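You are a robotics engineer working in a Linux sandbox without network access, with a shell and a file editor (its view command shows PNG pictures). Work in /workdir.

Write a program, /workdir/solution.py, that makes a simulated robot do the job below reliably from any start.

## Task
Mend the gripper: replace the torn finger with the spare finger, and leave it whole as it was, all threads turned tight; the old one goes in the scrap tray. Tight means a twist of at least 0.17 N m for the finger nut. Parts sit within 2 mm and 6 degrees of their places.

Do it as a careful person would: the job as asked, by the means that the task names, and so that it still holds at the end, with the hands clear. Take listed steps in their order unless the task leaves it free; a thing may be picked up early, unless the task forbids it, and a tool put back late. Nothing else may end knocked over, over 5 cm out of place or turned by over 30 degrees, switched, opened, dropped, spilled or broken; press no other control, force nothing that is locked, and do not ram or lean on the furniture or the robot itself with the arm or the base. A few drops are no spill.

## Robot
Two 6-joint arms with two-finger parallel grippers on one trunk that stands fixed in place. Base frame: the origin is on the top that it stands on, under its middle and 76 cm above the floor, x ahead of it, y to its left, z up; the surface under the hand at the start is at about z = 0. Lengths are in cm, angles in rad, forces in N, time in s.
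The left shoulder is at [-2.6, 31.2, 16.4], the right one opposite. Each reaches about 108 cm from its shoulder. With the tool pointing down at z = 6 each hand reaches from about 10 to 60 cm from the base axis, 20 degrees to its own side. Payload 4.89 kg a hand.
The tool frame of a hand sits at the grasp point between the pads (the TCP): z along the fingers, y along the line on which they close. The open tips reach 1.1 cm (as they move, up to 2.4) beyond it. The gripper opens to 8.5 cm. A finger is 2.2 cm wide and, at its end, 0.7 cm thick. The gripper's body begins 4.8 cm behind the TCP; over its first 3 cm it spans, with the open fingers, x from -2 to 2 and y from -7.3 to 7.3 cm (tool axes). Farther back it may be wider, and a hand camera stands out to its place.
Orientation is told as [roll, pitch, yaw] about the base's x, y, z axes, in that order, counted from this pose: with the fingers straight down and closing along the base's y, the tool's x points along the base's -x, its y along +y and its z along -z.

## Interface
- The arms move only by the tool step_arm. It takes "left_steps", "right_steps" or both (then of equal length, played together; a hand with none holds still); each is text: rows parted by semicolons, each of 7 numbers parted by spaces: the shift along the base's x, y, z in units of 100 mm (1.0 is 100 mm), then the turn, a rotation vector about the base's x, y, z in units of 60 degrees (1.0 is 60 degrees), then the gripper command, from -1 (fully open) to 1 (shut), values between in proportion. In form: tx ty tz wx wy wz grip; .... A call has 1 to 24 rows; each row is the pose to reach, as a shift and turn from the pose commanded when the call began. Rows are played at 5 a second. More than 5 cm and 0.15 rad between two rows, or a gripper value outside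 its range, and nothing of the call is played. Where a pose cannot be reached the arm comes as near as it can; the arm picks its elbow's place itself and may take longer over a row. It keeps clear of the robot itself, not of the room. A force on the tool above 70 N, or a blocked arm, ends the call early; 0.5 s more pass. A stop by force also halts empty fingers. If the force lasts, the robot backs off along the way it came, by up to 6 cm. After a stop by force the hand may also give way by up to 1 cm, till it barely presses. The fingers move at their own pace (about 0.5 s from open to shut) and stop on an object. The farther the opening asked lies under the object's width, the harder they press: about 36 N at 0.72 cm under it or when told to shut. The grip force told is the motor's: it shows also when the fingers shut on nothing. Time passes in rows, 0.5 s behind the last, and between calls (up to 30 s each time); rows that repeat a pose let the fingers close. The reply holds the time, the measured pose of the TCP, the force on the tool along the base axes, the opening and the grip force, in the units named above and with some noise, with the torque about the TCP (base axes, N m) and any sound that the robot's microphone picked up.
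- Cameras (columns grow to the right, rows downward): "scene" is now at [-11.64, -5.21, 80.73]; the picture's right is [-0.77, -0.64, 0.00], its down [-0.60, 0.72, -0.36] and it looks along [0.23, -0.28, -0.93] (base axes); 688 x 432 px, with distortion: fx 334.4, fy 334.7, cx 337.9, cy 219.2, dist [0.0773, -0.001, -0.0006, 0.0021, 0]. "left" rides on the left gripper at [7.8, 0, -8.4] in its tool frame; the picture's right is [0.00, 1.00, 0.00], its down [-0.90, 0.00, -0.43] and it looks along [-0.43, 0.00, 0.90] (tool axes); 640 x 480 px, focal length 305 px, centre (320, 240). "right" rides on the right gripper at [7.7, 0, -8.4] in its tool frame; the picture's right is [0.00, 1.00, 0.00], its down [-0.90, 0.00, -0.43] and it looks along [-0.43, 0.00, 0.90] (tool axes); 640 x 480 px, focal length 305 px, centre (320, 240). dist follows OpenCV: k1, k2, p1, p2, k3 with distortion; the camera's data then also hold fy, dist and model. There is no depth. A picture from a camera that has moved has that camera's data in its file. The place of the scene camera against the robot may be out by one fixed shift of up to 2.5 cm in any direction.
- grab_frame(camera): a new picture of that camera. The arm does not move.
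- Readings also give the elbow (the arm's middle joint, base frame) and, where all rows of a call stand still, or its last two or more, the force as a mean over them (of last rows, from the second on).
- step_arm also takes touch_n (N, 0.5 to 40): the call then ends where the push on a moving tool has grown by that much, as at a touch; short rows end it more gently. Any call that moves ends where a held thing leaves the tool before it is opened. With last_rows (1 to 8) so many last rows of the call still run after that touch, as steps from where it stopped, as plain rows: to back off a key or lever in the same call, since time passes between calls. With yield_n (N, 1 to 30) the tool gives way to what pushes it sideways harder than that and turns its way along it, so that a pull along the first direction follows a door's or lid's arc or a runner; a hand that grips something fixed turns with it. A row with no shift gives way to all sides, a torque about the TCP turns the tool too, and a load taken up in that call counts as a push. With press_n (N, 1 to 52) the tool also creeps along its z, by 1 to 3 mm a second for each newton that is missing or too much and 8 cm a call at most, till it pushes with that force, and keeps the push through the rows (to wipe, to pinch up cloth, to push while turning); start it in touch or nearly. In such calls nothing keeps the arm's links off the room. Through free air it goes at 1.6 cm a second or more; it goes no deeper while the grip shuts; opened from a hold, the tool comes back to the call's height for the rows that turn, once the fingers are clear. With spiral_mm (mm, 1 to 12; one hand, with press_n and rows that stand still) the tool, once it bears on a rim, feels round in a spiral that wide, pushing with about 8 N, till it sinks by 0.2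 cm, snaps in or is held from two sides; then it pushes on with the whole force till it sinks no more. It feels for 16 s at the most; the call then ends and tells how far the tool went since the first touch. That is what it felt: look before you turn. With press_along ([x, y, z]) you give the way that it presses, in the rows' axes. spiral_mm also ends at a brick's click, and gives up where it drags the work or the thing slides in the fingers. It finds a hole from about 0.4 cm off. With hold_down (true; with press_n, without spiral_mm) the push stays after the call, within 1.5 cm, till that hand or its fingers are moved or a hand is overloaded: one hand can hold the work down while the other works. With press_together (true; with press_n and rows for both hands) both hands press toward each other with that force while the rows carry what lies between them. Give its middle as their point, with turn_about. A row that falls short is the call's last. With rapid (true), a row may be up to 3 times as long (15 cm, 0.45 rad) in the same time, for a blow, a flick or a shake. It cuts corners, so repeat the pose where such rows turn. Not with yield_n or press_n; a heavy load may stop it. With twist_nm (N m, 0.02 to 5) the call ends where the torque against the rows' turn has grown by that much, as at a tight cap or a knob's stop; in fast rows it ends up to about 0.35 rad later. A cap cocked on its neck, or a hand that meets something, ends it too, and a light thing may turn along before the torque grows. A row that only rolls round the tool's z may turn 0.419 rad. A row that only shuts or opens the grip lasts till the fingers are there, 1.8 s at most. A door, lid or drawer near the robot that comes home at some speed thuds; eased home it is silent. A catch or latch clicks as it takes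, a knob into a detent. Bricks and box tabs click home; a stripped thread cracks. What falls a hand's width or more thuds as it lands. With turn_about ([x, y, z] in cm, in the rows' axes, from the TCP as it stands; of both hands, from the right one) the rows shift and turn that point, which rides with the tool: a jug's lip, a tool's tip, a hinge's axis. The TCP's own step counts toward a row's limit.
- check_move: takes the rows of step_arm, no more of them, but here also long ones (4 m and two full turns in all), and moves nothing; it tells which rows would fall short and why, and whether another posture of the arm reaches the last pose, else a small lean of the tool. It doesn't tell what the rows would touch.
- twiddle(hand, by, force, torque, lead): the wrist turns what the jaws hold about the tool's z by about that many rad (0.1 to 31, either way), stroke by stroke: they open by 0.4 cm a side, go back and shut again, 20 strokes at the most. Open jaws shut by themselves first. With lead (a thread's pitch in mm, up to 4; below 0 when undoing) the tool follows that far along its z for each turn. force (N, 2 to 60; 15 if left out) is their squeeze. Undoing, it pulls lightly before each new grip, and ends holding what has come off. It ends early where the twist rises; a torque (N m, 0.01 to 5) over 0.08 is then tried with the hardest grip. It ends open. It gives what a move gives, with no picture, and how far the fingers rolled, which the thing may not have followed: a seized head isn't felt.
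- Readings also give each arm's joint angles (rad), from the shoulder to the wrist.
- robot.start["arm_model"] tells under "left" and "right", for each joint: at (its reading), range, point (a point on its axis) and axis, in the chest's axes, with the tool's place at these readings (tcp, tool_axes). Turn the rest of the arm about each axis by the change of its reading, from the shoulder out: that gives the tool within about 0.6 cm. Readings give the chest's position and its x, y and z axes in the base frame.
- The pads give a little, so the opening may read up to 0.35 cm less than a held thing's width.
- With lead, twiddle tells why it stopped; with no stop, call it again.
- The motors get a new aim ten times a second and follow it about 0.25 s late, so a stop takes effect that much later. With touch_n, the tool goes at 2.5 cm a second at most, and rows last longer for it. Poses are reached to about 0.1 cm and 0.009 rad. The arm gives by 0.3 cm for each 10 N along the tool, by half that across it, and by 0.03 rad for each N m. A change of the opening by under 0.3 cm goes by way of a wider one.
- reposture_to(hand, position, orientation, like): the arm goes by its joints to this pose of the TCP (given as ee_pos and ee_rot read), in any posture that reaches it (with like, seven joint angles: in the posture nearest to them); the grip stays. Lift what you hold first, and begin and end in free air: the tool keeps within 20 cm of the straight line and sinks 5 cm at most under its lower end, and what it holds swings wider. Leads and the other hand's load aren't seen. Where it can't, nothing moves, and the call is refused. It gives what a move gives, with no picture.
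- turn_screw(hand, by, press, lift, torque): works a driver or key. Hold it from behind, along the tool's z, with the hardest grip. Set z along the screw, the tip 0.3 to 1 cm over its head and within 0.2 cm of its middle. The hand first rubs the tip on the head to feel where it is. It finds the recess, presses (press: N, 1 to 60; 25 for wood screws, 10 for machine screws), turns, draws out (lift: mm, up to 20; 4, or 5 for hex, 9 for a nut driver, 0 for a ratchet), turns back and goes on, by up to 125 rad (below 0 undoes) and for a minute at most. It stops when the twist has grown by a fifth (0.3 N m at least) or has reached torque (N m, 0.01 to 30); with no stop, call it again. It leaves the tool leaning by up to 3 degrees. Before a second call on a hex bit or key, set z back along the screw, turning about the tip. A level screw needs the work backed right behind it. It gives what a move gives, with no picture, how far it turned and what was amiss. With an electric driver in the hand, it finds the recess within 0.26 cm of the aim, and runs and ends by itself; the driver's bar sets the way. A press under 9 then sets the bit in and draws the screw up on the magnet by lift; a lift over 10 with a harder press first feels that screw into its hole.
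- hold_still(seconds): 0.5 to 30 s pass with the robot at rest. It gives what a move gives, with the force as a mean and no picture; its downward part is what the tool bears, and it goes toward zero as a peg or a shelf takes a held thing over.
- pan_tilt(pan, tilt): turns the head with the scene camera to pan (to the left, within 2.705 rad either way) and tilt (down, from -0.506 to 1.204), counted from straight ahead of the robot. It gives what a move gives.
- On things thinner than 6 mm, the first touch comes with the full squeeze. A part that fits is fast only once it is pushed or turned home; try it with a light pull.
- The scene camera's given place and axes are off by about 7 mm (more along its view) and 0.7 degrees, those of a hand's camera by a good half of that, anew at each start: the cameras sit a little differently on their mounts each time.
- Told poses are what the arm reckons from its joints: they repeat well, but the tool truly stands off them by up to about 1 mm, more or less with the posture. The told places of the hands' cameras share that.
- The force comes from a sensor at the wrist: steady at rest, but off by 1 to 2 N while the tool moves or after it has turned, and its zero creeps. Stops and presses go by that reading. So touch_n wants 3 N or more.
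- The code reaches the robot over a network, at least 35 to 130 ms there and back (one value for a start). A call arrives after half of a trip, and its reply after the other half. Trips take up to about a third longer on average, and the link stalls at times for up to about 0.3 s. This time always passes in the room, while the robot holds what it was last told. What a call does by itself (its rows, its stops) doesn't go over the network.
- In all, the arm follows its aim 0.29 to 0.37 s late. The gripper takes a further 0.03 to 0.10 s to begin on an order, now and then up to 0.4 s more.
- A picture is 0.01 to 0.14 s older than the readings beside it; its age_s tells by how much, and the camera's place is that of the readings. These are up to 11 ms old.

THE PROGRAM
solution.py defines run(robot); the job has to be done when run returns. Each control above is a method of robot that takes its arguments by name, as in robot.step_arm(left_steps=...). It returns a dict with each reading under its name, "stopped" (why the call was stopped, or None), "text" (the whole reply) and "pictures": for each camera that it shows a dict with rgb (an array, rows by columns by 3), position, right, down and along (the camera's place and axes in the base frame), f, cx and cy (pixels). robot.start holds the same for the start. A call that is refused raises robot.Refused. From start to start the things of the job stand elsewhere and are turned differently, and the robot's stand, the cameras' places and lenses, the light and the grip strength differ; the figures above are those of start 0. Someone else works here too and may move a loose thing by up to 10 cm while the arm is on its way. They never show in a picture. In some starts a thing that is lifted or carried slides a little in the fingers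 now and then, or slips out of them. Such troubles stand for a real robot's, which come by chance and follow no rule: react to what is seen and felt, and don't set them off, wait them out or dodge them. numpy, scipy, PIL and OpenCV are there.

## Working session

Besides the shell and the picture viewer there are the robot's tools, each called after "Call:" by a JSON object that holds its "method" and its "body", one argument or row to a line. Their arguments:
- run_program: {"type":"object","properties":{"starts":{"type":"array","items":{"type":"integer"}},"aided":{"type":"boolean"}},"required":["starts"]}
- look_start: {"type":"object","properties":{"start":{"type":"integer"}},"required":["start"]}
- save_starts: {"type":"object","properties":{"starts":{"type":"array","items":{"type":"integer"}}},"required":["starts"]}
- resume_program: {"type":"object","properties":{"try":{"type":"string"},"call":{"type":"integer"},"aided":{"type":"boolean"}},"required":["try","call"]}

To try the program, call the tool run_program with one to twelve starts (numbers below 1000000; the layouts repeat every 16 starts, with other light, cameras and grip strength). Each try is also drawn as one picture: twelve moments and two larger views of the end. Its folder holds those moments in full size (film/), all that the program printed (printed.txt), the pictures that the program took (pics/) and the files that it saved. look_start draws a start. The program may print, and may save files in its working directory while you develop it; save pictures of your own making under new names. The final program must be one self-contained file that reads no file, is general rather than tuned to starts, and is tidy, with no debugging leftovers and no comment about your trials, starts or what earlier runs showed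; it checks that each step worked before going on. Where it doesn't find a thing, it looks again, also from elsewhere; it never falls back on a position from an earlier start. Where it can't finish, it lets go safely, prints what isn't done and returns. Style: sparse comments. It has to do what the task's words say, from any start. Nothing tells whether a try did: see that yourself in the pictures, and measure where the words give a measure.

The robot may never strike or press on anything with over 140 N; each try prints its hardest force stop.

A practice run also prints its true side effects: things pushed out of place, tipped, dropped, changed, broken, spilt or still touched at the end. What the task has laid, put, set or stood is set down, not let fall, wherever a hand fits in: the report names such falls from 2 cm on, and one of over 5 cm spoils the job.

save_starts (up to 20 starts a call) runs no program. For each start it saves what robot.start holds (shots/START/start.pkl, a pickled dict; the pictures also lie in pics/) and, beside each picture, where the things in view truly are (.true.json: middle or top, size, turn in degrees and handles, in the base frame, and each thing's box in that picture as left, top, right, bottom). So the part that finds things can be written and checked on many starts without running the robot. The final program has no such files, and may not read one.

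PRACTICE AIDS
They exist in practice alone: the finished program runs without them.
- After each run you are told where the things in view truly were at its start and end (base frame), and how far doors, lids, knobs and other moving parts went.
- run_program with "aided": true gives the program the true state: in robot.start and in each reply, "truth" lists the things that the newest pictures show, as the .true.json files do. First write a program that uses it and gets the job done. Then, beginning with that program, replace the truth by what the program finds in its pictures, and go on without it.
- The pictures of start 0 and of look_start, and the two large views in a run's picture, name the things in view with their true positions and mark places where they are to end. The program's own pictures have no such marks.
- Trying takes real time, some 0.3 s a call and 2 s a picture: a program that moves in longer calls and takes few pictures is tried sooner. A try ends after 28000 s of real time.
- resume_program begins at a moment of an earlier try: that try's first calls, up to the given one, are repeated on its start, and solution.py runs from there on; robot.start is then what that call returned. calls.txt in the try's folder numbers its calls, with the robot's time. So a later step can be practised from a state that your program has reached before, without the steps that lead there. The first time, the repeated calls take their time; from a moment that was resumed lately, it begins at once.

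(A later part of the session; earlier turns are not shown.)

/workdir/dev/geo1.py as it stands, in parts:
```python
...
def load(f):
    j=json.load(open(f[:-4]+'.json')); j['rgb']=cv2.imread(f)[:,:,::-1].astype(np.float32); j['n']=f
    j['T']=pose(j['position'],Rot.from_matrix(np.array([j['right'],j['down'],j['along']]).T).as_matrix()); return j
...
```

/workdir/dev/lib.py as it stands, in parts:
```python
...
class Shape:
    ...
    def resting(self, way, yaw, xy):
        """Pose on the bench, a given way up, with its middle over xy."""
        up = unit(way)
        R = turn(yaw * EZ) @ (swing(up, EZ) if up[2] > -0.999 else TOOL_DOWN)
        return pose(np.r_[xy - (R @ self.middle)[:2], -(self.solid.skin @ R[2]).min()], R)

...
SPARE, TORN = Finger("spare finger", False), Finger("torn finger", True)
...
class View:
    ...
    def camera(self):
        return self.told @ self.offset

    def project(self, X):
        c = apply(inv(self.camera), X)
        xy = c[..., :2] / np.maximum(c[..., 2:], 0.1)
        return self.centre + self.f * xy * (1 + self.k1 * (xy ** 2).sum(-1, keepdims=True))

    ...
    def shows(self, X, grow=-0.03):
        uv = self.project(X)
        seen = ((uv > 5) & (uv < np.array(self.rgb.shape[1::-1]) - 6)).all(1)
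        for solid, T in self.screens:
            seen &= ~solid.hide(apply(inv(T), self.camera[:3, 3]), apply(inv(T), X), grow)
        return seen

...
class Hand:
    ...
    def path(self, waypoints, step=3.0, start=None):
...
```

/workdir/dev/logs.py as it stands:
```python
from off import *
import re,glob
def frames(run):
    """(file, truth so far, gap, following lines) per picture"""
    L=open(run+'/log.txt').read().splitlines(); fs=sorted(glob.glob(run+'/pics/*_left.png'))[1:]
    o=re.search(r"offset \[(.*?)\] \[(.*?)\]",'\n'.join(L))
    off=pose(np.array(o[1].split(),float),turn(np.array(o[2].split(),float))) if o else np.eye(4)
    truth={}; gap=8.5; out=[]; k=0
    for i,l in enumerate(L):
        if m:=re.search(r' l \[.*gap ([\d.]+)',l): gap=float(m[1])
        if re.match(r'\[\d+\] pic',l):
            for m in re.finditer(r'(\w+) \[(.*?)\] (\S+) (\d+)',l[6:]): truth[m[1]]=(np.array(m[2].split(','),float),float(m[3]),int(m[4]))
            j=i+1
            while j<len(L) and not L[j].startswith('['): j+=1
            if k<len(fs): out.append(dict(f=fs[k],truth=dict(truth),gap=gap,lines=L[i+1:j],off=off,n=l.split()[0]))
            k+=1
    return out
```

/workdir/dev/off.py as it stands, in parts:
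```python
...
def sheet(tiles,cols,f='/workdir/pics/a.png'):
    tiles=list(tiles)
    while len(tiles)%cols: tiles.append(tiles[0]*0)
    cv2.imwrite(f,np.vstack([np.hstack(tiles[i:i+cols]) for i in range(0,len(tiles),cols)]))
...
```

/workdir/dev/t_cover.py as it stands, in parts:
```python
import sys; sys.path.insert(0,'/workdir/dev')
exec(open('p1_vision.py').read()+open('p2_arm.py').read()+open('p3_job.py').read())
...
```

Call:
{"method": "run_program", "body": {
  "starts": [200,201,202,205,206,207],
  "aided": true
}}

```text
start 200: the program ran to its end; ended at 468 s after 208 calls; force stops 0; side effects: spray tipped; spray on the floor; gr nut2 on the floor; spray was pushed out of place; picture: runs/023_start200/film.png
truly, at the start (base frame, cm): gripper finger middle [14.0, -7.0, 9.0], turned 90.0 degrees; spare finger middle [12.1, -22.9, 2.4], turned 177.0 degrees; finger nut middle [14.0, -4.9, 9.0], turned -90.0 degrees; finger nut middle [14.0, -17.1, 9.0], turned -90.0 degrees; torn finger middle [14.0, -15.1, 9.0], turned -90.0 degrees; scrap top [12.8, 7.5, 0.4], turned -90.0 degrees; yellow jar lid middle [51.2, 0.6, 8.5], turned -90.0 degrees; washer jar middle [51.2, 0.6, 4.8], turned -90.0 degrees; pen pot middle [55.0, -17.0, 4.9], turned -90.0 degrees; aa battery middle [45.0, -14.8, 0.7], turned 0.0 degrees; steel washer middle [51.1, 0.5, 1.5], turned -30.0 degrees; coupler pack middle [58.3, -5.4, 2.0], turned -124.0 degrees; parts bag middle [65.6, -9.9, 5.6]; aa battery middle [44.6, -18.2, 0.7], turned 5.0 degrees; flux remover bottle trigger middle [29.0, -50.9, 18.0], turned to -0.0 degrees (shut 0.0, open 20.0); aa battery middle [44.2, -21.2, 0.7], turned 10.0 degrees
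truly, at the end (base frame, cm): gripper finger middle [14.0, -7.0, 9.0], turned 90.0 degrees; spare finger middle [12.1, -22.9, 2.4], turned 177.0 degrees; finger nut middle [14.0, -4.9, 9.0], turned -90.0 degrees; finger nut middle [-24.9, -16.7, -75.0], turned -156.0 degrees; torn finger middle [14.0, -15.1, 9.0], turned -90.0 degrees; scrap top [12.8, 7.5, 0.4], turned -90.0 degrees; scrap tray middle [12.8, 7.5, 1.4], turned -90.0 degrees; eraser middle [25.0, -2.0, 0.6], turned -110.0 degrees; marker pen middle [26.0, -15.0, 0.9], turned -78.0 degrees; small screwdriver middle [36.3, 10.6, 0.7], turned -53.0 degrees; sticky note pad middle [41.0, 6.1, 0.9], turned -70.0 degrees; driver bit middle [42.9, 10.1, 0.3], turned -88.0 degrees; yellow jar lid middle [51.2, 0.6, 8.5], turned -90.0 degrees; washer jar middle [51.2, 0.6, 4.8], turned -90.0 degrees; steel washer middle [51.1, 0.5, 1.5], turned -30.0 degrees; aa battery middle [45.0, -14.8, 0.7], turned 0.0 degrees
truly, parts that move: flux remover bottle trigger turns from 0 (shut) to 20 (open) degrees: -0 at the start, -0 to -0 on the way, -0 at the end; charger plus contact slides from 0 (shut) to 2 (open) mm: -0 at the start, -0 to -0 on the way, -0 at the end; charger minus contact slides from 0 (shut) to 2 (open) mm: -0 at the start, -0 to -0 on the way, -0 at the end; preheater dial turns from 0 (shut) to 180 (open) degrees: 0 at the start, 0 to 0 on the way, 0 at the end
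1 drops 208 calls
!! find: Failure the nut was not found
!! find: Failure the nut was not found
!! find: Failure the nut was not found
Stopped: the nut was not found. Not done: take the nut off, put the torn finger in the scrap tray, fit the spare finger,

start 201: the program ran to its end; ended at 1187 s after 321 calls; force stops 0; side effects: gr torn was dropped, not set down; picture: runs/023_start201/film.png
truly, at the start (base frame, cm): gripper finger middle [14.0, -6.9, 9.0], turned 90.0 degrees; spare finger middle [10.6, -23.4, 2.4], turned 171.0 degrees; finger nut middle [14.0, -4.9, 9.0], turned -90.0 degrees; finger nut middle [14.0, -17.1, 9.0], turned -90.0 degrees; torn finger middle [14.0, -15.1, 9.0], turned -90.0 degrees; scrap top [12.8, 7.5, 0.4], turned -90.0 degrees; flux remover bottle middle [28.0, -48.0, 11.2], turned 110.0 degrees; yellow jar lid middle [51.2, 0.6, 8.5], turned -90.0 degrees; preheater dial middle [47.3, -45.5, 2.7], turned to 0.0 degrees (shut 0.0, open 180.0); circuit board middle [39.0, -40.0, 0.7], turned -94.0 degrees; washer jar middle [51.2, 0.6, 4.8], turned -90.0 degrees; pen pot middle [55.0, -17.0, 4.9], turned -90.0 degrees; parts bag middle [65.6, -9.8, 5.6]; steel washer middle [51.1, 0.5, 1.5], turned -30.0 degrees; aa battery middle [45.0, -14.8, 0.7], turned 0.0 degrees; coupler pack middle [58.3, -5.4, 2.0], turned -124.0 degrees
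truly, at the end (base frame, cm): gripper finger middle [14.0, -6.9, 9.0], turned 90.0 degrees; spare finger middle [12.4, -27.5, 3.0], turned 33.0 degrees; finger nut middle [14.0, -4.9, 9.0], turned -90.0 degrees; finger nut middle [19.5, -23.5, 1.6], turned 89.0 degrees; torn finger middle [11.5, 8.9, 1.3], turned -100.0 degrees; scrap top [12.6, 7.3, 0.4], turned -90.0 degrees; scrap tray middle [12.6, 7.3, 1.4], turned -90.0 degrees; eraser middle [25.0, -2.0, 0.6], turned -110.0 degrees; yellow sticky flag middle [32.4, 18.2, 0.0], turned 138.0 degrees; small screwdriver middle [36.3, 10.6, 0.7], turned -53.0 degrees; marker pen middle [26.0, -15.0, 0.9], turned -78.0 degrees; sticky note pad middle [41.0, 6.1, 0.9], turned -70.0 degrees; yellow pencil middle [46.4, 7.4, 0.4], turned -92.0 degrees; yellow jar lid middle [51.2, 0.6, 8.5], turned -90.0 degrees; washer jar middle [51.2, 0.6, 4.8], turned -90.0 degrees; steel washer middle [51.1, 0.5, 1.5], turned -30.0 degrees
truly, parts that move: preheater dial turns from 0 (shut) to 180 (open) degrees: 0 at the start, 0 to 0 on the way, 0 at the end; charger plus contact slides from 0 (shut) to 2 (open) mm: -0 at the start, -0 to -0 on the way, -0 at the end; charger minus contact slides from 0 (shut) to 2 (open) mm: -0 at the start, -0 to -0 on the way, -0 at the end
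2 drops 321 calls
!! find: Failure the spare finger was not found
!! find: Failure the spare finger was not found
!! find: Failure the spare finger was not found
Stopped: the spare finger was not found. Not done: fit the spare finger, screw its nut on tight, tighten the other finge

start 202: the program ran to its end; ended at 691 s after 247 calls; force stops 0; side effects: none; picture: runs/023_start202/film.png
truly, at the start (base frame, cm): gripper finger middle [14.0, -7.0, 9.0], turned 90.0 degrees; spare finger middle [13.1, -25.3, 2.4], turned -167.0 degrees; finger nut middle [14.0, -4.9, 9.0], turned -90.0 degrees; finger nut middle [14.0, -17.1, 9.0], turned -90.0 degrees; torn finger middle [14.0, -15.1, 9.0], turned -90.0 degrees; scrap top [12.8, 7.5, 0.4], turned -90.0 degrees; yellow jar lid middle [51.2, 0.6, 8.5], turned -90.0 degrees; washer jar middle [51.2, 0.6, 4.8], turned -90.0 degrees; aa battery middle [45.0, -14.8, 0.7], turned 0.0 degrees; sticky note pad middle [41.0, 6.1, 0.9], turned -70.0 degrees; steel washer middle [51.1, 0.5, 1.5], turned -30.0 degrees; aa battery middle [44.6, -18.2, 0.7], turned 5.0 degrees; preheater dial middle [47.3, -45.5, 2.7], turned to 0.0 degrees (shut 0.0, open 180.0); eraser middle [25.0, -2.0, 0.6], turned -110.0 degrees; pen pot middle [55.0, -17.0, 4.9], turned -90.0 degrees; marker pen middle [26.0, -15.0, 0.9], turned -78.0 degrees
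truly, at the end (base frame, cm): gripper finger middle [14.0, -7.0, 9.0], turned 90.0 degrees; spare finger middle [14.0, -15.1, 9.0], turned -90.0 degrees; finger nut middle [14.0, -4.9, 9.0], turned -116.0 degrees; finger nut middle [14.0, -17.1, 9.0], turned -77.0 degrees; torn finger middle [12.7, 7.5, 2.8], turned -90.0 degrees; scrap top [12.8, 7.5, 0.4], turned -90.0 degrees; scrap tray middle [12.8, 7.5, 1.4], turned -90.0 degrees; eraser middle [25.0, -2.0, 0.6], turned -110.0 degrees; marker pen middle [26.0, -15.0, 0.9], turned -78.0 degrees; small screwdriver middle [36.3, 10.6, 0.7], turned -53.0 degrees; yellow jar lid middle [51.2, 0.6, 8.5], turned -90.0 degrees; washer jar middle [51.2, 0.6, 4.8], turned -90.0 degrees; aa battery middle [45.0, -14.8, 0.7], turned 0.0 degrees; sponge middle [27.0, -32.0, 1.6]; steel washer middle [51.1, 0.5, 1.5], turned -30.0 degrees
truly, parts that move: preheater dial turns from 0 (shut) to 180 (open) degrees: 0 at the start, 0 to 0 on the way, 0 at the end
3 drops 247 calls
!! fit_spare: Blocked the spare finger does not go onto the stud

start 205: the program ran to its end; ended at 908 s after 408 calls; force stops 0; side effects: none; picture: runs/023_start205/film.png
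truly, at the start (base frame, cm): gripper finger middle [14.0, -6.9, 9.0], turned 90.0 degrees; spare finger middle [5.6, -9.0, 2.4], turned 153.0 degrees; finger nut middle [14.0, -4.9, 9.0], turned -90.0 degrees; finger nut middle [14.0, -17.1, 9.0], turned -90.0 degrees; torn finger middle [14.0, -15.1, 9.0], turned -90.0 degrees; scrap top [13.9, 3.2, 0.4], turned -96.0 degrees; yellow jar lid middle [51.2, 0.6, 8.5], turned -90.0 degrees; flux remover bottle middle [28.0, -48.0, 11.2], turned 110.0 degrees; washer jar middle [51.2, 0.6, 4.8], turned -90.0 degrees; preheater dial middle [47.3, -45.5, 2.7], turned to 0.0 degrees (shut 0.0, open 180.0); sticky note pad middle [41.0, 6.1, 0.9], turned -70.0 degrees; steel washer middle [51.1, 0.5, 1.5], turned -30.0 degrees; aa battery middle [45.0, -14.8, 0.7], turned 0.0 degrees; yellow pencil middle [46.4, 7.4, 0.4], turned -92.0 degrees; eraser middle [25.0, -2.0, 0.6], turned -110.0 degrees; driver bit middle [42.9, 10.2, 0.3], turned -88.0 degrees
truly, at the end (base frame, cm): gripper finger middle [14.0, -6.9, 9.0], turned 90.0 degrees; spare finger middle [14.0, -15.0, 9.0], turned -90.0 degrees; finger nut middle [14.0, -4.9, 9.0], turned -109.0 degrees; finger nut middle [14.0, -17.1, 9.0], turned 69.0 degrees; torn finger middle [13.9, 3.2, 2.8], turned -90.0 degrees; scrap top [13.9, 3.2, 0.4], turned -96.0 degrees; scrap tray middle [13.9, 3.2, 1.4], turned -96.0 degrees; eraser middle [25.0, -2.0, 0.6], turned -110.0 degrees; marker pen middle [26.0, -15.0, 0.9], turned -78.0 degrees; small screwdriver middle [36.3, 10.6, 0.7], turned -53.0 degrees; sponge middle [27.0, -32.0, 1.6]; aa battery middle [45.0, -14.8, 0.7], turned 0.0 degrees; aa battery middle [44.6, -18.2, 0.7], turned 5.0 degrees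; aa battery middle [44.3, -21.2, 0.7], turned 10.0 degrees
truly, parts that move: preheater dial turns from 0 (shut) to 180 (open) degrees: 0 at the start, 0 to 0 on the way, 0 at the end
2 drops 408 calls
!! set_down: Blocked the left arm stopped short (out of reach)
!! grip: Blocked the left arm stopped short (out of reach)
!! grip: Blocked there is no clear way for the arm
!! grip: Blocked there is no clear way for the arm

start 206: the program ran to its end; ended at 930 s after 254 calls; force stops 0; side effects: none; picture: runs/023_start206/film.png
truly, at the start (base frame, cm): gripper finger middle [14.0, -7.0, 9.0], turned 90.0 degrees; spare finger middle [0.6, -27.0, 2.4], turned 78.0 degrees; finger nut middle [14.0, -4.9, 9.0], turned -90.0 degrees; finger nut middle [14.0, -17.1, 9.0], turned -90.0 degrees; torn finger middle [14.0, -15.1, 9.0], turned -90.0 degrees; scrap top [12.8, 7.5, 0.4], turned -90.0 degrees; flux remover bottle middle [28.0, -48.0, 11.2], turned 110.0 degrees; yellow jar lid middle [51.2, 0.6, 8.5], turned -90.0 degrees; preheater dial middle [47.3, -45.5, 2.7], turned to 0.0 degrees (shut 0.0, open 180.0); circuit board middle [39.0, -40.0, 0.7], turned -94.0 degrees; washer jar middle [51.2, 0.6, 4.8], turned -90.0 degrees; sticky note pad middle [41.0, 6.1, 0.9], turned -70.0 degrees; steel washer middle [51.1, 0.5, 1.5], turned -30.0 degrees; aa battery middle [45.0, -14.8, 0.7], turned 0.0 degrees; eraser middle [25.0, -2.0, 0.6], turned -110.0 degrees; aa battery middle [44.6, -18.2, 0.7], turned 5.0 degrees
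truly, at the end (base frame, cm): gripper finger middle [14.0, -7.0, 9.0], turned 90.0 degrees; spare finger middle [14.0, -15.0, 9.0], turned -90.0 degrees; finger nut middle [14.0, -4.9, 9.0], turned -109.0 degrees; finger nut middle [14.0, -17.1, 9.0], turned -123.0 degrees; torn finger middle [12.8, 7.7, 2.8], turned -90.0 degrees; scrap top [12.8, 7.5, 0.4], turned -90.0 degrees; scrap tray middle [12.8, 7.5, 1.4], turned -90.0 degrees; eraser middle [25.0, -2.0, 0.6], turned -110.0 degrees; marker pen middle [26.0, -15.0, 0.9], turned -78.0 degrees; small screwdriver middle [36.3, 10.6, 0.7], turned -53.0 degrees; sticky note pad middle [41.0, 6.1, 0.9], turned -70.0 degrees; yellow jar lid middle [51.2, 0.6, 8.5], turned -90.0 degrees; washer jar middle [51.2, 0.6, 4.8], turned -90.0 degrees; aa battery middle [45.0, -14.8, 0.7], turned 0.0 degrees; sponge middle [27.0, -32.0, 1.6]; steel washer middle [51.1, 0.5, 1.5], turned -30.0 degrees
truly, parts that move: preheater dial turns from 0 (shut) to 180 (open) degrees: 0 at the start, 0 to 0 on the way, 0 at the end
5 drops 254 calls
!! unscrew: Blocked the nut does not come off

start 207: the program ran to its end; ended at 567 s after 177 calls; force stops 0; side effects: none; picture: runs/023_start207/film.png
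truly, at the start (base frame, cm): gripper finger middle [14.0, -6.9, 9.0], turned 90.0 degrees; spare finger middle [0.0, -19.9, 2.4], turned 150.0 degrees; finger nut middle [14.0, -4.9, 9.0], turned -90.0 degrees; finger nut middle [14.0, -17.1, 9.0], turned -90.0 degrees; torn finger middle [14.0, -15.1, 9.0], turned -90.0 degrees; scrap top [12.8, 7.5, 0.4], turned -90.0 degrees; yellow jar lid middle [51.2, 0.6, 8.5], turned -90.0 degrees; flux remover bottle middle [28.0, -48.0, 11.2], turned 110.0 degrees; washer jar middle [51.2, 0.6, 4.8], turned -90.0 degrees; preheater dial middle [47.3, -45.5, 2.7], turned to 0.0 degrees (shut 0.0, open 180.0); sticky note pad middle [41.0, 6.1, 0.9], turned -70.0 degrees; steel washer middle [51.1, 0.5, 1.5], turned -30.0 degrees; aa battery middle [45.0, -14.8, 0.7], turned 0.0 degrees; yellow pencil middle [46.4, 7.4, 0.4], turned -92.0 degrees; eraser middle [25.0, -2.0, 0.6], turned -110.0 degrees; circuit board middle [39.0, -40.0, 0.7], turned -94.0 degrees
truly, at the end (base frame, cm): gripper finger middle [14.0, -6.9, 9.0], turned 90.0 degrees; spare finger middle [14.0, -15.1, 9.0], turned -90.0 degrees; finger nut middle [14.0, -4.9, 9.0], turned -110.0 degrees; finger nut middle [14.0, -17.1, 9.0], turned 60.0 degrees; torn finger middle [12.8, 7.5, 2.8], turned -90.0 degrees; scrap top [12.8, 7.5, 0.4], turned -90.0 degrees; scrap tray middle [12.8, 7.5, 1.4], turned -90.0 degrees; eraser middle [25.0, -2.0, 0.6], turned -110.0 degrees; marker pen middle [26.0, -15.0, 0.9], turned -78.0 degrees; small screwdriver middle [36.3, 10.6, 0.7], turned -53.0 degrees; sticky note pad middle [41.0, 6.1, 0.9], turned -70.0 degrees; yellow pencil middle [46.4, 7.4, 0.4], turned -92.0 degrees; yellow jar lid middle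 [51.2, 0.6, 8.5], turned -90.0 degrees; washer jar middle [51.2, 0.6, 4.8], turned -90.0 degrees; aa battery middle [45.0, -14.8, 0.7], turned 0.0 degrees; sponge middle [27.0, -32.0, 1.6]
truly, parts that move: preheater dial turns from 0 (shut) to 180 (open) degrees: 0 at the start, 0 to 0 on the way, 0 at the end
2 drops 177 calls
!! grip: Blocked the nut is no longer in its place
```

```bash
cd /workdir && grep -n "drop\|^== find\|step l\|pic \|inspect" runs/023_start200/log.txt | sed -n '14,75p' | cut -c1-150 | sed 's/ gap .* F / F /; s/ M \[[^]]*\]//'
```

```text
28:[24] 46.2 step l [13.92, -12.85, 15.16] [0.002, -0.002, 1.566] F [4.5, 0.7, 4.9]  
29:[25] pic 
34:[27] 48.0 step l [13.9, -17.1, 15.01] [0.0, -0.003, 1.566] F [4.1, 1.2, 5.0]  
35:[28] 50.9 step l [13.91, -17.12, 10.84] [0.002, -0.002, 1.566] F [0.0, -0.3, 0.4] 5  
36:[29] 52.8 step l [14.0, -17.13, 10.87] [-0.002, -0.002, 1.566] F [2.36, 0.1, 1.01]  
37:[30] pic 
42:[34] 242.3 step l [14.0, -17.23, 14.98] [0.018, -0.012, 1.391] F [-0.8, -0.2, -0.7]  
43:[35] pic nut [14.0, -17.1, 13.1] 83.0 3
48:[39] 245.6 step l [6.02, -17.11, 9.41] [0.003, -0.005, 1.22] F [-0.95, -0.54, -0.71]  
49:[40] 247.9 step l [6.03, -17.11, 9.41] [0.003, -0.004, 1.22] F [-0.6, -0.33, -0.4]  
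50:#  drop nut [  6.  -17.1   6. ]
51:!! set_down: Slipped test drop
52:!! put_down: Slipped test drop
53:!! remove_nut: Slipped test drop
55:[41] 249.4 step l [5.99, -17.09, 13.63] [0.003, -0.004, 1.22] F [-1.0, -0.3, -1.0]  
58:== find nut
59:[43] 251.1 step l [8.07, -14.18, 15.03] [0.004, 0.0, 0.96] F [-1.6, -0.5, -1.4]  
60:[44] pic nut [-24.9, -16.7, -75.0] -156.0 77
62:[46] 253.2 step l [6.52, -16.44, 24.02] [0.002, 0.0, 0.969] F [-1.2, -0.7, -1.5]  
63:[47] pic 
65:[49] 257.5 step l [46.81, -15.74, 14.96] [0.001, 0.0, 1.545] F [0.0, -0.1, 0.1]  
66:[50] pic 
68:[52] 261.2 step l [50.17, -19.14, 15.0] [0.002, 0.002, 0.05] F [-4.6, -1.1, -4.6]  
69:[53] pic 
71:[55] 265.2 step l [46.74, -22.83, 14.96] [0.0, -0.004, -1.552] F [-8.8, -2.1, -9.5]  
72:[56] pic 
98:   inspect (2.6s): nut 0.43 [ 44.902 -17.922   0.973] -166 78
99:[58] 271.4 step l [6.69, -17.48, 24.04] [-0.002, -0.003, -0.531] F [-6.0, -1.7, -6.7]  
100:[59] pic 
102:[61] 275.3 step l [5.61, -17.75, 24.01] [-0.002, 0.0, -2.126] F [-9.7, -2.4, -11.0]  
103:[62] pic 
105:[64] 277.5 step l [14.04, -10.89, 27.01] [-0.003, 0.004, -1.993] F [-9.8, -2.3, -11.1]  
106:[65] pic 
108:[67] 281.3 step l [14.03, -11.06, 26.97] [-0.002, 0.0, 2.789] F [-10.4, -2.4, -11.3]  
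109:[68] pic 
111:[70] 287.2 step l [13.92, -10.97, 27.0] [0.003, -0.002, -0.651] F [-6.6, -1.5, -7.0]  
112:[71] 288.5 step l [13.8, -10.99, 26.98] [0.004, -0.002, -0.394] F [-5.5, -1.5, -5.9]  
113:[72] pic 
115:[74] 292.3 step l [13.9, -11.06, 26.95] [0.0, 0.002, 1.107] F [-1.1, -0.8, -0.7]  
116:[75] pic 
118:[77] 294.7 step l [14.54, -22.72, 21.98] [0.0, 0.0, 1.107] F [-1.2, -0.5, -0.7]  
119:[78] pic 
121:[80] 297.8 step l [28.29, -41.0, 14.99] [0.005, 0.002, 1.177] F [-1.1, -0.4, -0.4]  
122:[81] pic 
130:[87] 304.2 step l [25.46, -42.35, 14.98] [-0.003, 0.0, -1.634] F [-8.9, -2.4, -9.9]  
131:[88] 307.9 step l [23.62, -43.29, 15.05] [-0.005, 0.0, 2.859] F [-10.8, -2.8, -11.3]  
132:[89] pic 
136:   inspect (0.6s): False
137:[91] 313.8 step l [15.97, -26.09, 21.37] [-0.002, -0.002, -0.653] F [-6.3, -1.6, -7.1]  
138:[92] 315.1 step l [15.27, -24.55, 21.99] [0.005, 0.0, -0.398] F [-5.7, -1.9, -5.9]  
139:[93] pic 
141:[95] 317.6 step l [25.28, -11.32, 21.96] [-0.005, 0.003, -0.243] F [-5.0, -1.4, -5.4]  
142:[96] pic 
144:[98] 321.7 step l [23.59, -12.35, 22.01] [0.0, -0.002, -1.845] F [-9.3, -2.8, -10.3]  
145:[99] pic 
147:[101] 324.5 step l [5.18, -12.17, 21.98] [0.003, 0.002, -2.129] F [-10.0, -2.5, -10.8]  
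148:[102] pic 
150:[104] 328.6 step l [7.2, -11.74, 21.97] [0.003, 0.0, -0.534] F [-6.1, -1.8, -6.3]  
151:[105] pic 
153:[107] 331.3 step l [15.31, 6.61, 21.94] [0.002, 0.004, -0.299] F [-5.5, -1.4, -5.7]  
154:[108] pic 
156:[110] 335.4 step l [13.5, 5.67, 22.04] [0.002, 0.002, -1.897] F [-9.6, -2.3, -10.1]  
```

View /workdir/runs/023_start200/film.png

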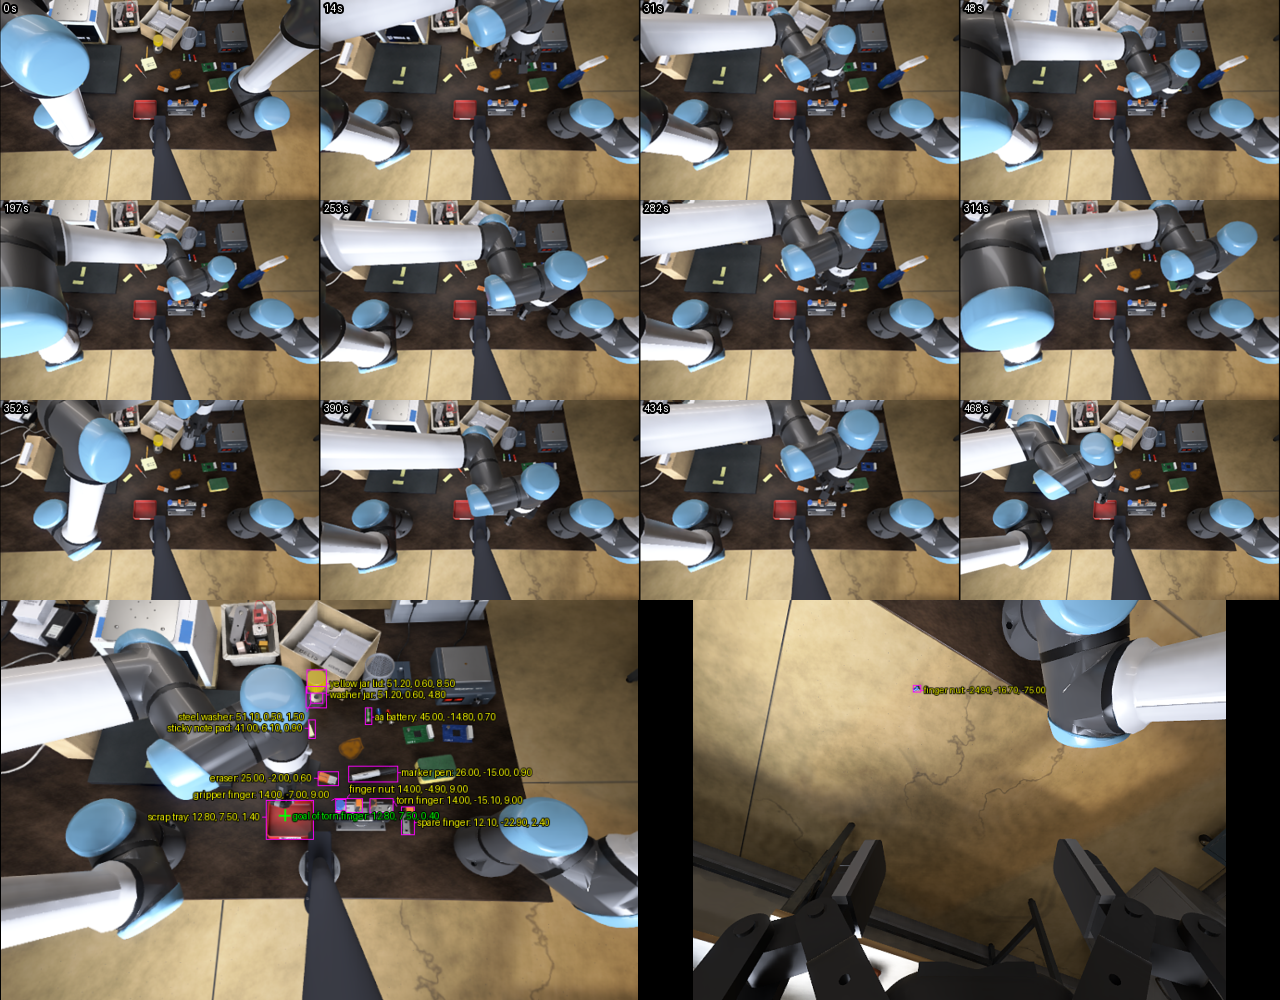

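```bash
cd /workdir && grep -n "drop\|^== \|pic [a-z]\|inspect\|scrapped\|spot_part\|found" runs/023_start201/log.txt | sed -n '12,62p' | cut -c1-170; python3 - <<'E'
import json,glob
for s in range(16):
    seen={}
    for f in glob.glob(f'/workdir/shots/{s}/**/*.true.json',recursive=True):
        j=json.load(open(f))
        for t in (j if isinstance(j,list) else j.get('things',[])): seen[t['name']]=t
    b=seen.get('flux remover bottle') or seen.get('flux remover bottle trigger')
    print(s,round(b['centre'][1]-seen['gripper finger']['centre'][1]+4) if b else None,end='; ')
E
```

```text
57:== grip torn finger
61:[48] pic nut [19.5, -23.5, 1.6] 89.0 0
64:== set_down
67:#  drop torn finger [13.2 -3.  14. ]
68:!! set_down: Slipped test drop
69:!! scrap_torn_finger: Slipped test drop
70:== recover
71:== scrap_torn_finger
73:== find scrap tray
75:[56] pic torn [11.5, 8.9, 1.3] -100.0 90; scrap [12.6, 7.3, 1.4] -90.0 0
79:   spot_part (3.4s): torn finger 0.84 [11.546  9.047  0.906] -100 90 | 0.49 [31.575 17.854  2.425] -42 0 | 0.44 [38.642  6.857  0.9  ] -163 90
80:   inspect (3.6s): torn finger 0.84 [11.546  9.047  0.906] -100 90
81:   scrapped (3.7s): True
82:== fit_spare
84:== find spare finger
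87:   spot_part (4.0s): spare finger 0.93 [ 10.533 -23.364   2.466] 172 0 | 0.93 [ 10.533 -23.364   2.466] 172 0 | 0.72 [24.603 -2.025  3.002] -106 81
88:#  found 62 spare finger [ 10.5 -23.4   2.5] 0
89:== fetch spare finger
90:== grip spare finger
96:[69] pic spare [10.5, -23.3, 2.4] 172.0 0
98:== hover
101:#  drop spare finger [ 10.6 -20.6   9.3]
102:!! hover: Slipped test drop
103:!! fit_spare: Slipped test drop
104:== recover
106:== fit_spare
108:== find spare finger
110:[76] pic spare [12.4, -27.5, 3.0] 33.0 81
111:   spot_part (5.2s): spare finger 0.62 [ 44.591 -22.971   0.898] -170 90 | 0.60 [ 12.377 -27.437   3.008] 33 81 | 0.55 [23.924  0.224  3.003] 161 81
114:   spot_part (7.1s): spare finger 0.57 [25.504 -4.7    2.41 ] 154 0 | 0.48 [17.25  -8.918  2.426] 91 0 | 0.46 [16.875 -8.728  0.894] 90 90
117:   spot_part (7.0s): spare finger 0.47 [ 65.937 -16.72    0.901] 32 90 | 0.46 [ 66.287 -16.501   0.899] -149 90 | 0.39 [ 41.084 -38.734   2.406] 87 0
120:   spot_part (3.8s): spare finger 0.50 [ 27.612 -29.183   0.904] -173 90 | 0.37 [ 28.365 -15.977   0.737] -124 139 | 0.33 [ 41.039 -40.509   2.436] 86 0
121:   spot_part (0.0s): spare finger 
122:   spot_part (0.0s): spare finger 
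123:   spot_part (0.0s): spare finger 
124:   inspect (18.3s): False
127:   spot_part (8.1s): spare finger 0.69 [ 12.396 -27.479   3.045] 32 81 | 0.69 [ 12.396 -27.479   3.045] 32 81 | 0.46 [ 36.338 -56.493   2.424] 111 0
130:   spot_part (3.9s): spare finger 0.66 [ 12.351 -27.488   3.098] 33 81 | 0.66 [ 12.351 -27.488   3.098] 33 81 | 0.46 [ 12.514 -27.426   2.43 ] 34 0
133:   spot_part (2.8s): spare finger 0.66 [ 12.352 -27.562   3.074] 34 81 | 0.66 [ 12.352 -27.562   3.074] 34 81 | 0.46 [ 12.386 -27.396   2.431] -148 0
137:   spot_part (3.2s): spare finger 0.58 [ 12.329 -27.459   3.021] 33 81 | 0.58 [ 12.329 -27.458   3.021] 33 81 | 0.46 [ 12.934 -27.194   2.468] -146 0
138:   spot_part (5.4s): spare finger 0.59 [ 12.883 -26.428   3.447] 62 54 | 0.55 [ 12.309 -27.521   2.899] 33 10 | 0.54 [ 13.152 -26.949   3.702] 30 63
143:   spot_part (5.4s): spare finger 0.55 [ 12.889 -27.157   3.27 ] 41 67 | 0.53 [ 12.831 -27.143   3.155] 43 67 | 0.52 [ 12.461 -27.67    2.679] 31 8
148:   spot_part (5.4s): spare finger 0.58 [ 12.562 -27.071   3.028] 52 71 | 0.57 [ 12.739 -27.342   3.089] 20 70 | 0.55 [ 12.29  -27.174   3.457] 33 24
164:   inspect (27.3s): spare finger 0.60 [ 12.338 -27.497   3.062] 33 81
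167:   spot_part (7.4s): spare finger 0.77 [ 12.414 -27.434   3.025] 32 81 | 0.75 [ 12.461 -27.432   2.979] 32 81 | 0.67 [24.768 -1.688  3.002] -107 81
171:   spot_part (6.4s): spare finger 0.66 [ 12.339 -27.543   3.034] 33 81 | 0.66 [ 12.337 -27.544   3.032] 33 81 | 0.49 [35.201 -9.675  0.9  ] 27 90
174:   spot_part (7.0s): spare finger 0.70 [11.332  9.229  0.914] -100 90 | 0.70 [11.328  9.222  0.917] -100 90 | 0.67 [ 12.42  -27.507   3.033] 32 81
177:   spot_part (8.2s): spare finger 0.83 [ 12.338 -27.518   3.002] 32 81 | 0.62 [ 44.974 -22.191   0.899] -168 90 | 0.54 [ 45.281 -19.729   0.902] -175 90
180:   spot_part (8.6s): spare finger 0.89 [ 12.4   -27.446   3.041] 32 81 | 0.86 [ 12.403 -27.443   3.043] 32 81 | 0.74 [11.497  9.155  0.932] -99 90
183:   spot_part (7.6s): spare finger 0.68 [ 12.407 -27.439   2.998] 32 81 | 0.65 [24.739 -1.674  3.   ] -108 81 | 0.60 [12.165 12.399  2.419] 170 0
186:   spot_part (6.9s): spare finger 0.72 [24.899 -1.147  2.425] 70 0 | 0.72 [24.899 -1.153  2.427] 70 0 | 0.68 [ 12.339 -27.49    3.01 ] 34 81
0 -37; 1 -37; 2 None; 3 -37; 4 -37; 5 -37; 6 -37; 7 None; 8 None; 9 -37; 10 -37; 11 -37; 12 -37; 13 -37; 14 -37; 15 -37; 
```

```bash
cd /workdir && grep -n -B3 "^!! [sg]" runs/023_start205/log.txt | grep -v "^--" | cut -c1-200 | sed 's/ M \[[^]]*\]//' | head -40; grep -n "drop \|found\|^== [a-z_]* " runs/023_start205/log.txt | cut -c1-80 | sed -n '8,75p' | tr '\n' ';'; echo; grep -n -B9 "^!! unscrew" runs/023_start206/log.txt | cut -c1-260
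```

```text
103-[79] 333.9 step l [9.45, -23.87, 7.95] [0.0, 0.157, 2.747] gap 4.24 F [0.17, -0.44, 0.12]  
104-[80] 335.8 step l [9.44, -23.87, 7.95] [0.0, 0.157, 2.747] gap 0.0 F [0.32, -0.01, 0.17]  
105-#  drop spare finger [  5.6 -22.3   3.5]
106:!! set_down: Slipped test drop
162-[120] 384.6 step l [5.22, -23.56, 9.23] [-0.148, -0.167, -2.587] gap 4.24 F [2.42, 0.72, 0.95]  
163-[121] 387.0 step l [5.22, -23.55, 9.22] [-0.148, -0.167, -2.587] gap 0.0 F [2.59, 0.91, 0.93]  
164-#  drop spare finger [  3.7 -18.6   5. ]
165:!! set_down: Slipped test drop
198-   check_load (0.7s): False in hand [-3.689  4.36   1.984] pitch 89.7 -> [ 11.188 -27.332   4.442] yaw 45.0 lean 90.2
199-[143] 411.9 step l [5.47, -27.81, 4.06] [0.0, -0.002, -0.786] gap 1.32 F [-0.7, -0.5, -0.8] 3  
200-[144] 414.5 step l [5.47, -27.79, 3.26] [-0.002, 0.0, -0.786] gap 1.32 F [0.0, 0.3, 0.2] 3  
201:!! set_down: Blocked the left arm stopped short (out of reach)
229-[166] pic 
230-   refit spare finger 0.83 [  3.959 -28.008   1.024] 45 90
231-[167] 448.2 step l [0.78, -28.1, 6.89] [0.002, 0.798, 2.342] gap 2.92 F [0.1, -0.7, 0.1] 5  
232:!! grip: Blocked the left arm stopped short (out of reach)
289-[207] check:  row 9, 10, 11, 12 (row 9: the arm would meet the robot's body; short by 3.5 cm and 0.367 rad; another posture of the arm reaches the last pose
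290-[208] check:  row 4, 5, 6, 7, 8, 9 (row 4: the arm would meet the robot's body; short by 0.3 cm and 0.105 rad; another posture of the arm reaches the last p
291-!! travel: Blocked there is no clear way for the arm
292:!! grip: Blocked there is no clear way for the arm
360-[258] check:  row 11, 12, 13, 14, 15 (row 11: the arm would meet the robot's body; short by 2.5 cm and 0.401 rad; another posture of the arm reaches the las
361-[259] check:  row 4, 5, 6, 7, 8, 9, 10, 11, 12 (row 4: the arm would meet the robot's body; short by 0.8 cm and 0.349 rad; another posture of the arm reache
362-!! travel: Blocked there is no clear way for the arm
363:!! grip: Blocked there is no clear way for the arm
91:== pick_up spare finger;92:== grip spare finger;105:#  drop spare finger [  5.6 -22.3   3.5];114:== find spare finger;118:#  found 84 spare finger [  7.7 -23.6   0.9] 90;119:== fetch spare finger;120:== pick_up spare finger;121:== grip spare finger;144:== find spare finger;148:#  found 108 spare finger [  3.9 -15.6   0.9] 90;149:== pick_up spare finger;151:== grip spare finger;164:#  drop spare finger [  3.7 -18.6   5. ];173:== find spare finger;177:#  found 125 spare finger [  0.5 -19.    0.9] 90;178:== fetch spare finger;179:== pick_up spare finger;182:== grip spare finger;213:== find spare finger;223:#  found 161 spare finger [  4.  -28.1   0.9] 90;224:== pick_up spare finger;226:== grip spare finger;240:== find spare finger;244:#  found 171 spare finger [  4.  -28.1   0.9] 90;245:== fetch spare finger;246:== pick_up spare finger;247:== grip spare finger;267:== find spare finger;271:#  found 191 spare finger [  5.  -21.1   0.9] 90;272:== pick_up spare finger;274:== grip spare finger;300:== find spare finger;304:#  found 212 spare finger [  5.  -21.1   0.9] 90;305:== fetch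 spare finger;306:== pick_up spare finger;307:== grip spare finger;329:== find spare finger;340:#  found 240 spare finger [  4.  -15.1   0.9] 90;341:== pick_up spare finger;345:== grip spare finger;371:== find spare finger;375:#  found 263 spare finger [  4.  -15.1   0.9] 90;376:== fetch spare finger;377:== pick_up spare finger;379:== grip spare finger;399:== find spare finger;410:#  found 292 spare finger [  7.5 -25.    0.9] 90;411:== pick_up spare finger;412:== grip spare finger;430:== find spare finger;434:#  found 311 spare finger [  4.4 -20.    2.4] 0;435:== grip spare finger;472:== find nut;476:#  found 339 nut [ 14.  -24.1   1.6] 0;477:== fetch nut;478:== grip nut;513:== find nut;551:== find scrap tray;
67-[47] 263.1 step l [13.99, -17.15, 11.32] [0.0, -0.002, 1.576] gap 3.89 F [0.3, 0.0, 0.0] M [0.0, 0.04, 0.03] 5  
68-[48] 264.9 step l [13.99, -17.14, 11.34] [0.0, -0.002, 1.576] gap 2.23 F [0.66, 0.18, 0.83] M [-0.01, 0.04, 0.0]  
69-[49] pic 
70-   spot_in_hand (0.0s): [-0.053 -0.027  3.427] pitch -1.9 merit 1.59 guess [ 0.059 -0.005  3.419] pitch -0.2
71-[50] 303.5 twid l [13.99, -17.12, 11.36] [0.002, 0.003, -1.293] gap 3.31 F [0.78, 2.71, -1.48] M [-0.63, 0.28, 0.13] left -31 20 0.5 -1.0 it turns too hard, or the strokes slip, at about 0.37 N m 
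72-[51] 334.1 twid l [13.98, -17.09, 11.38] [0.0, 0.0, -0.752] gap 3.41 F [0.83, 1.93, -1.42] M [-0.47, 0.28, 0.12] left -31 20 0.5 -1.0 it turns too hard, or the strokes slip, at about 0.36 N m 
73-[52] 365.6 twid l [13.94, -17.06, 11.47] [0.002, 0.002, -0.735] gap 3.41 F [0.86, 1.92, -1.48] M [-0.47, 0.27, 0.12] left -31 20 0.5 -1.0 it turns too hard, or the strokes slip, at about 0.38 N m 
74-[53] 396.0 twid l [13.99, -17.14, 11.45] [0.002, 0.0, -1.332] gap 3.31 F [0.7, 2.4, -1.9] M [-0.53, 0.3, 0.16] left -31 20 0.5 -1.0 it turns too hard, or the strokes slip, at about 0.38 N m 
75-[54] 427.2 twid l [13.98, -17.12, 11.47] [0.0, -0.007, -1.239] gap 3.41 F [0.97, 2.85, -1.93] M [-0.62, 0.35, 0.14] left -31 20 0.5 -1.0 it turns too hard, or the strokes slip, at about 0.37 N m 
76:!! unscrew: Blocked the nut does not come off
```

```bash
cd /workdir && sed -n '52,66p;77,100p' runs/023_start206/log.txt | cut -c1-200 | sed 's/ M \[[^]]*\]//'; cd dev; cat > /tmp/a.py <<'E'
import sys; sys.path.insert(0,'/workdir/dev')
from logs import *
tiles=[]
F=frames('../runs/023_start201'); seen=[]
for P,T in ((np.array([12.4,-27.5,3]),SPARE.resting(SPARE.up_ways[3],0,np.array([12.4,-27.5]))),(np.array([24.7,-1.7,1]),None)):
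  k=0; seen=[]
  for fr in F[10:]:
    v=load(fr['f'],round(fr['gap'],1),fr['off']); uv=v.project(P); d=np.linalg.norm(v.camera[:3,3]-P)
    if not v.shows(P[None])[0] or d>36 or any(np.linalg.norm(v.camera[:3,3]-c)<4 for c in seen) or fr['truth']['spare'][2]!=81: continue
    seen.append(v.camera[:3,3]); S=305*6/d; z=125/S
    im=cv2.warpAffine(v.rgb[:,:,::-1].astype(np.uint8),np.array([[z,0,125-z*uv[0]],[0,z,125-z*uv[1]]]),(250,250),flags=cv2.INTER_CUBIC)
    cv2.putText(im,f"{fr['n']} d{d:.0f}",(3,14),0,.5,(0,255,0),1)
    tiles.append(im); k+=1
    if k==6: break
  while k<6: tiles.append(np.zeros((250,250,3),np.uint8)); k+=1
sheet(tiles,6)
E
python3 /tmp/a.py
```

```text
!! set_down: Slipped test drop
!! put_down: Slipped test drop
!! remove_nut: Slipped test drop
== recover
[41] 257.1 step l [13.98, -20.53, 15.81] [-0.005, 0.0, 1.478] gap 3.48 F [-0.2, -0.1, -0.2]  
== remove_nut
   state 41
== find nut
[43] 258.6 step l [13.97, -12.88, 15.19] [0.002, 0.004, 1.569] gap 3.48 F [-0.5, -0.2, 0.2]  
[44] pic nut [14.0, -17.1, 9.6] 83.0 0
   refit nut 0.91 [ 13.962 -17.104   9.523] -90 0
   spot_on_stud (0.1s): [ 13.965 -17.135   7.923] yaw -89.9 lean 0.0
== unscrew
== grip nut
[46] 260.1 step l [13.91, -17.16, 15.52] [0.0, -0.002, 1.578] gap 3.89 F [-0.1, -0.1, -0.3]  
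!! remove_nut: Blocked the nut does not come off
== recover
[55] 428.7 step l [13.99, -17.14, 15.71] [0.0, -0.007, -1.239] gap 3.41 F [0.8, 2.4, -1.7]  
== remove_nut
   state 55
== find nut
[57] 434.1 step l [13.97, -12.84, 15.2] [0.0, 0.002, 1.57] gap 3.41 F [0.5, -0.1, -0.3]  
[58] pic nut [14.0, -17.1, 9.6] 84.0 0
   refit nut 0.91 [ 13.989 -17.093   9.527] -90 0
   spot_on_stud (0.2s): [ 13.965 -17.135   7.926] yaw -89.9 lean 0.0
== unscrew
== grip nut
[60] 435.6 step l [13.94, -17.09, 15.51] [0.0, 0.002, 1.569] gap 3.91 F [0.2, 0.3, -0.6]  
[61] 438.4 step l [13.96, -17.09, 11.32] [0.0, 0.002, 1.569] gap 3.91 F [-0.3, -0.1, 0.8] 5  
[62] 440.3 step l [13.98, -17.09, 11.34] [0.0, 0.002, 1.569] gap 2.23 F [0.65, -0.3, 1.35]  
[63] pic 
   spot_in_hand (0.0s): [-0.041 -0.021  3.454] pitch -2.0 merit 1.60 guess [ 0.09  -0.002  3.41 ] pitch 0.0
[64] 479.6 twid l [13.98, -17.1, 11.37] [0.002, 0.0, -1.299] gap 3.31 F [0.65, 2.79, -1.04] left -31 20 0.5 -1.0 it turns too hard, or the strokes slip, at about 0.39 N m 
[65] 510.8 twid l [13.99, -17.12, 11.37] [0.002, -0.005, -0.751] gap 3.41 F [0.69, 2.07, -1.16] left -31 20 0.5 -1.0 it turns too hard, or the strokes slip, at about 0.37 N m 
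[66] 534.0 twid l [13.95, -17.09, 11.91] [-0.004, 0.0, 1.335] gap 2.23 F [0.2, -0.2, -0.1] left -31 20 0.5 -1.0 it has come off its thread and is still held 
[67] 535.9 step l [13.92, -17.07, 14.95] [-0.004, 0.0, 1.335] gap 2.23 F [0.1, 0.1, -0.1]  
[68] pic nut [13.9, -17.1, 13.1] -95.0 1
   spot_in_hand (0.7s): [-0.032 -0.025  3.551] pitch -2.0 merit 1.58 guess [-0.041 -0.021  3.454] pitch -2.0
   check_load (0.8s): True in hand [ 0.099 -0.007  3.507] pitch -0.0 -> [ 13.917 -17.171  11.443] yaw -103.4 lean 0.3
```

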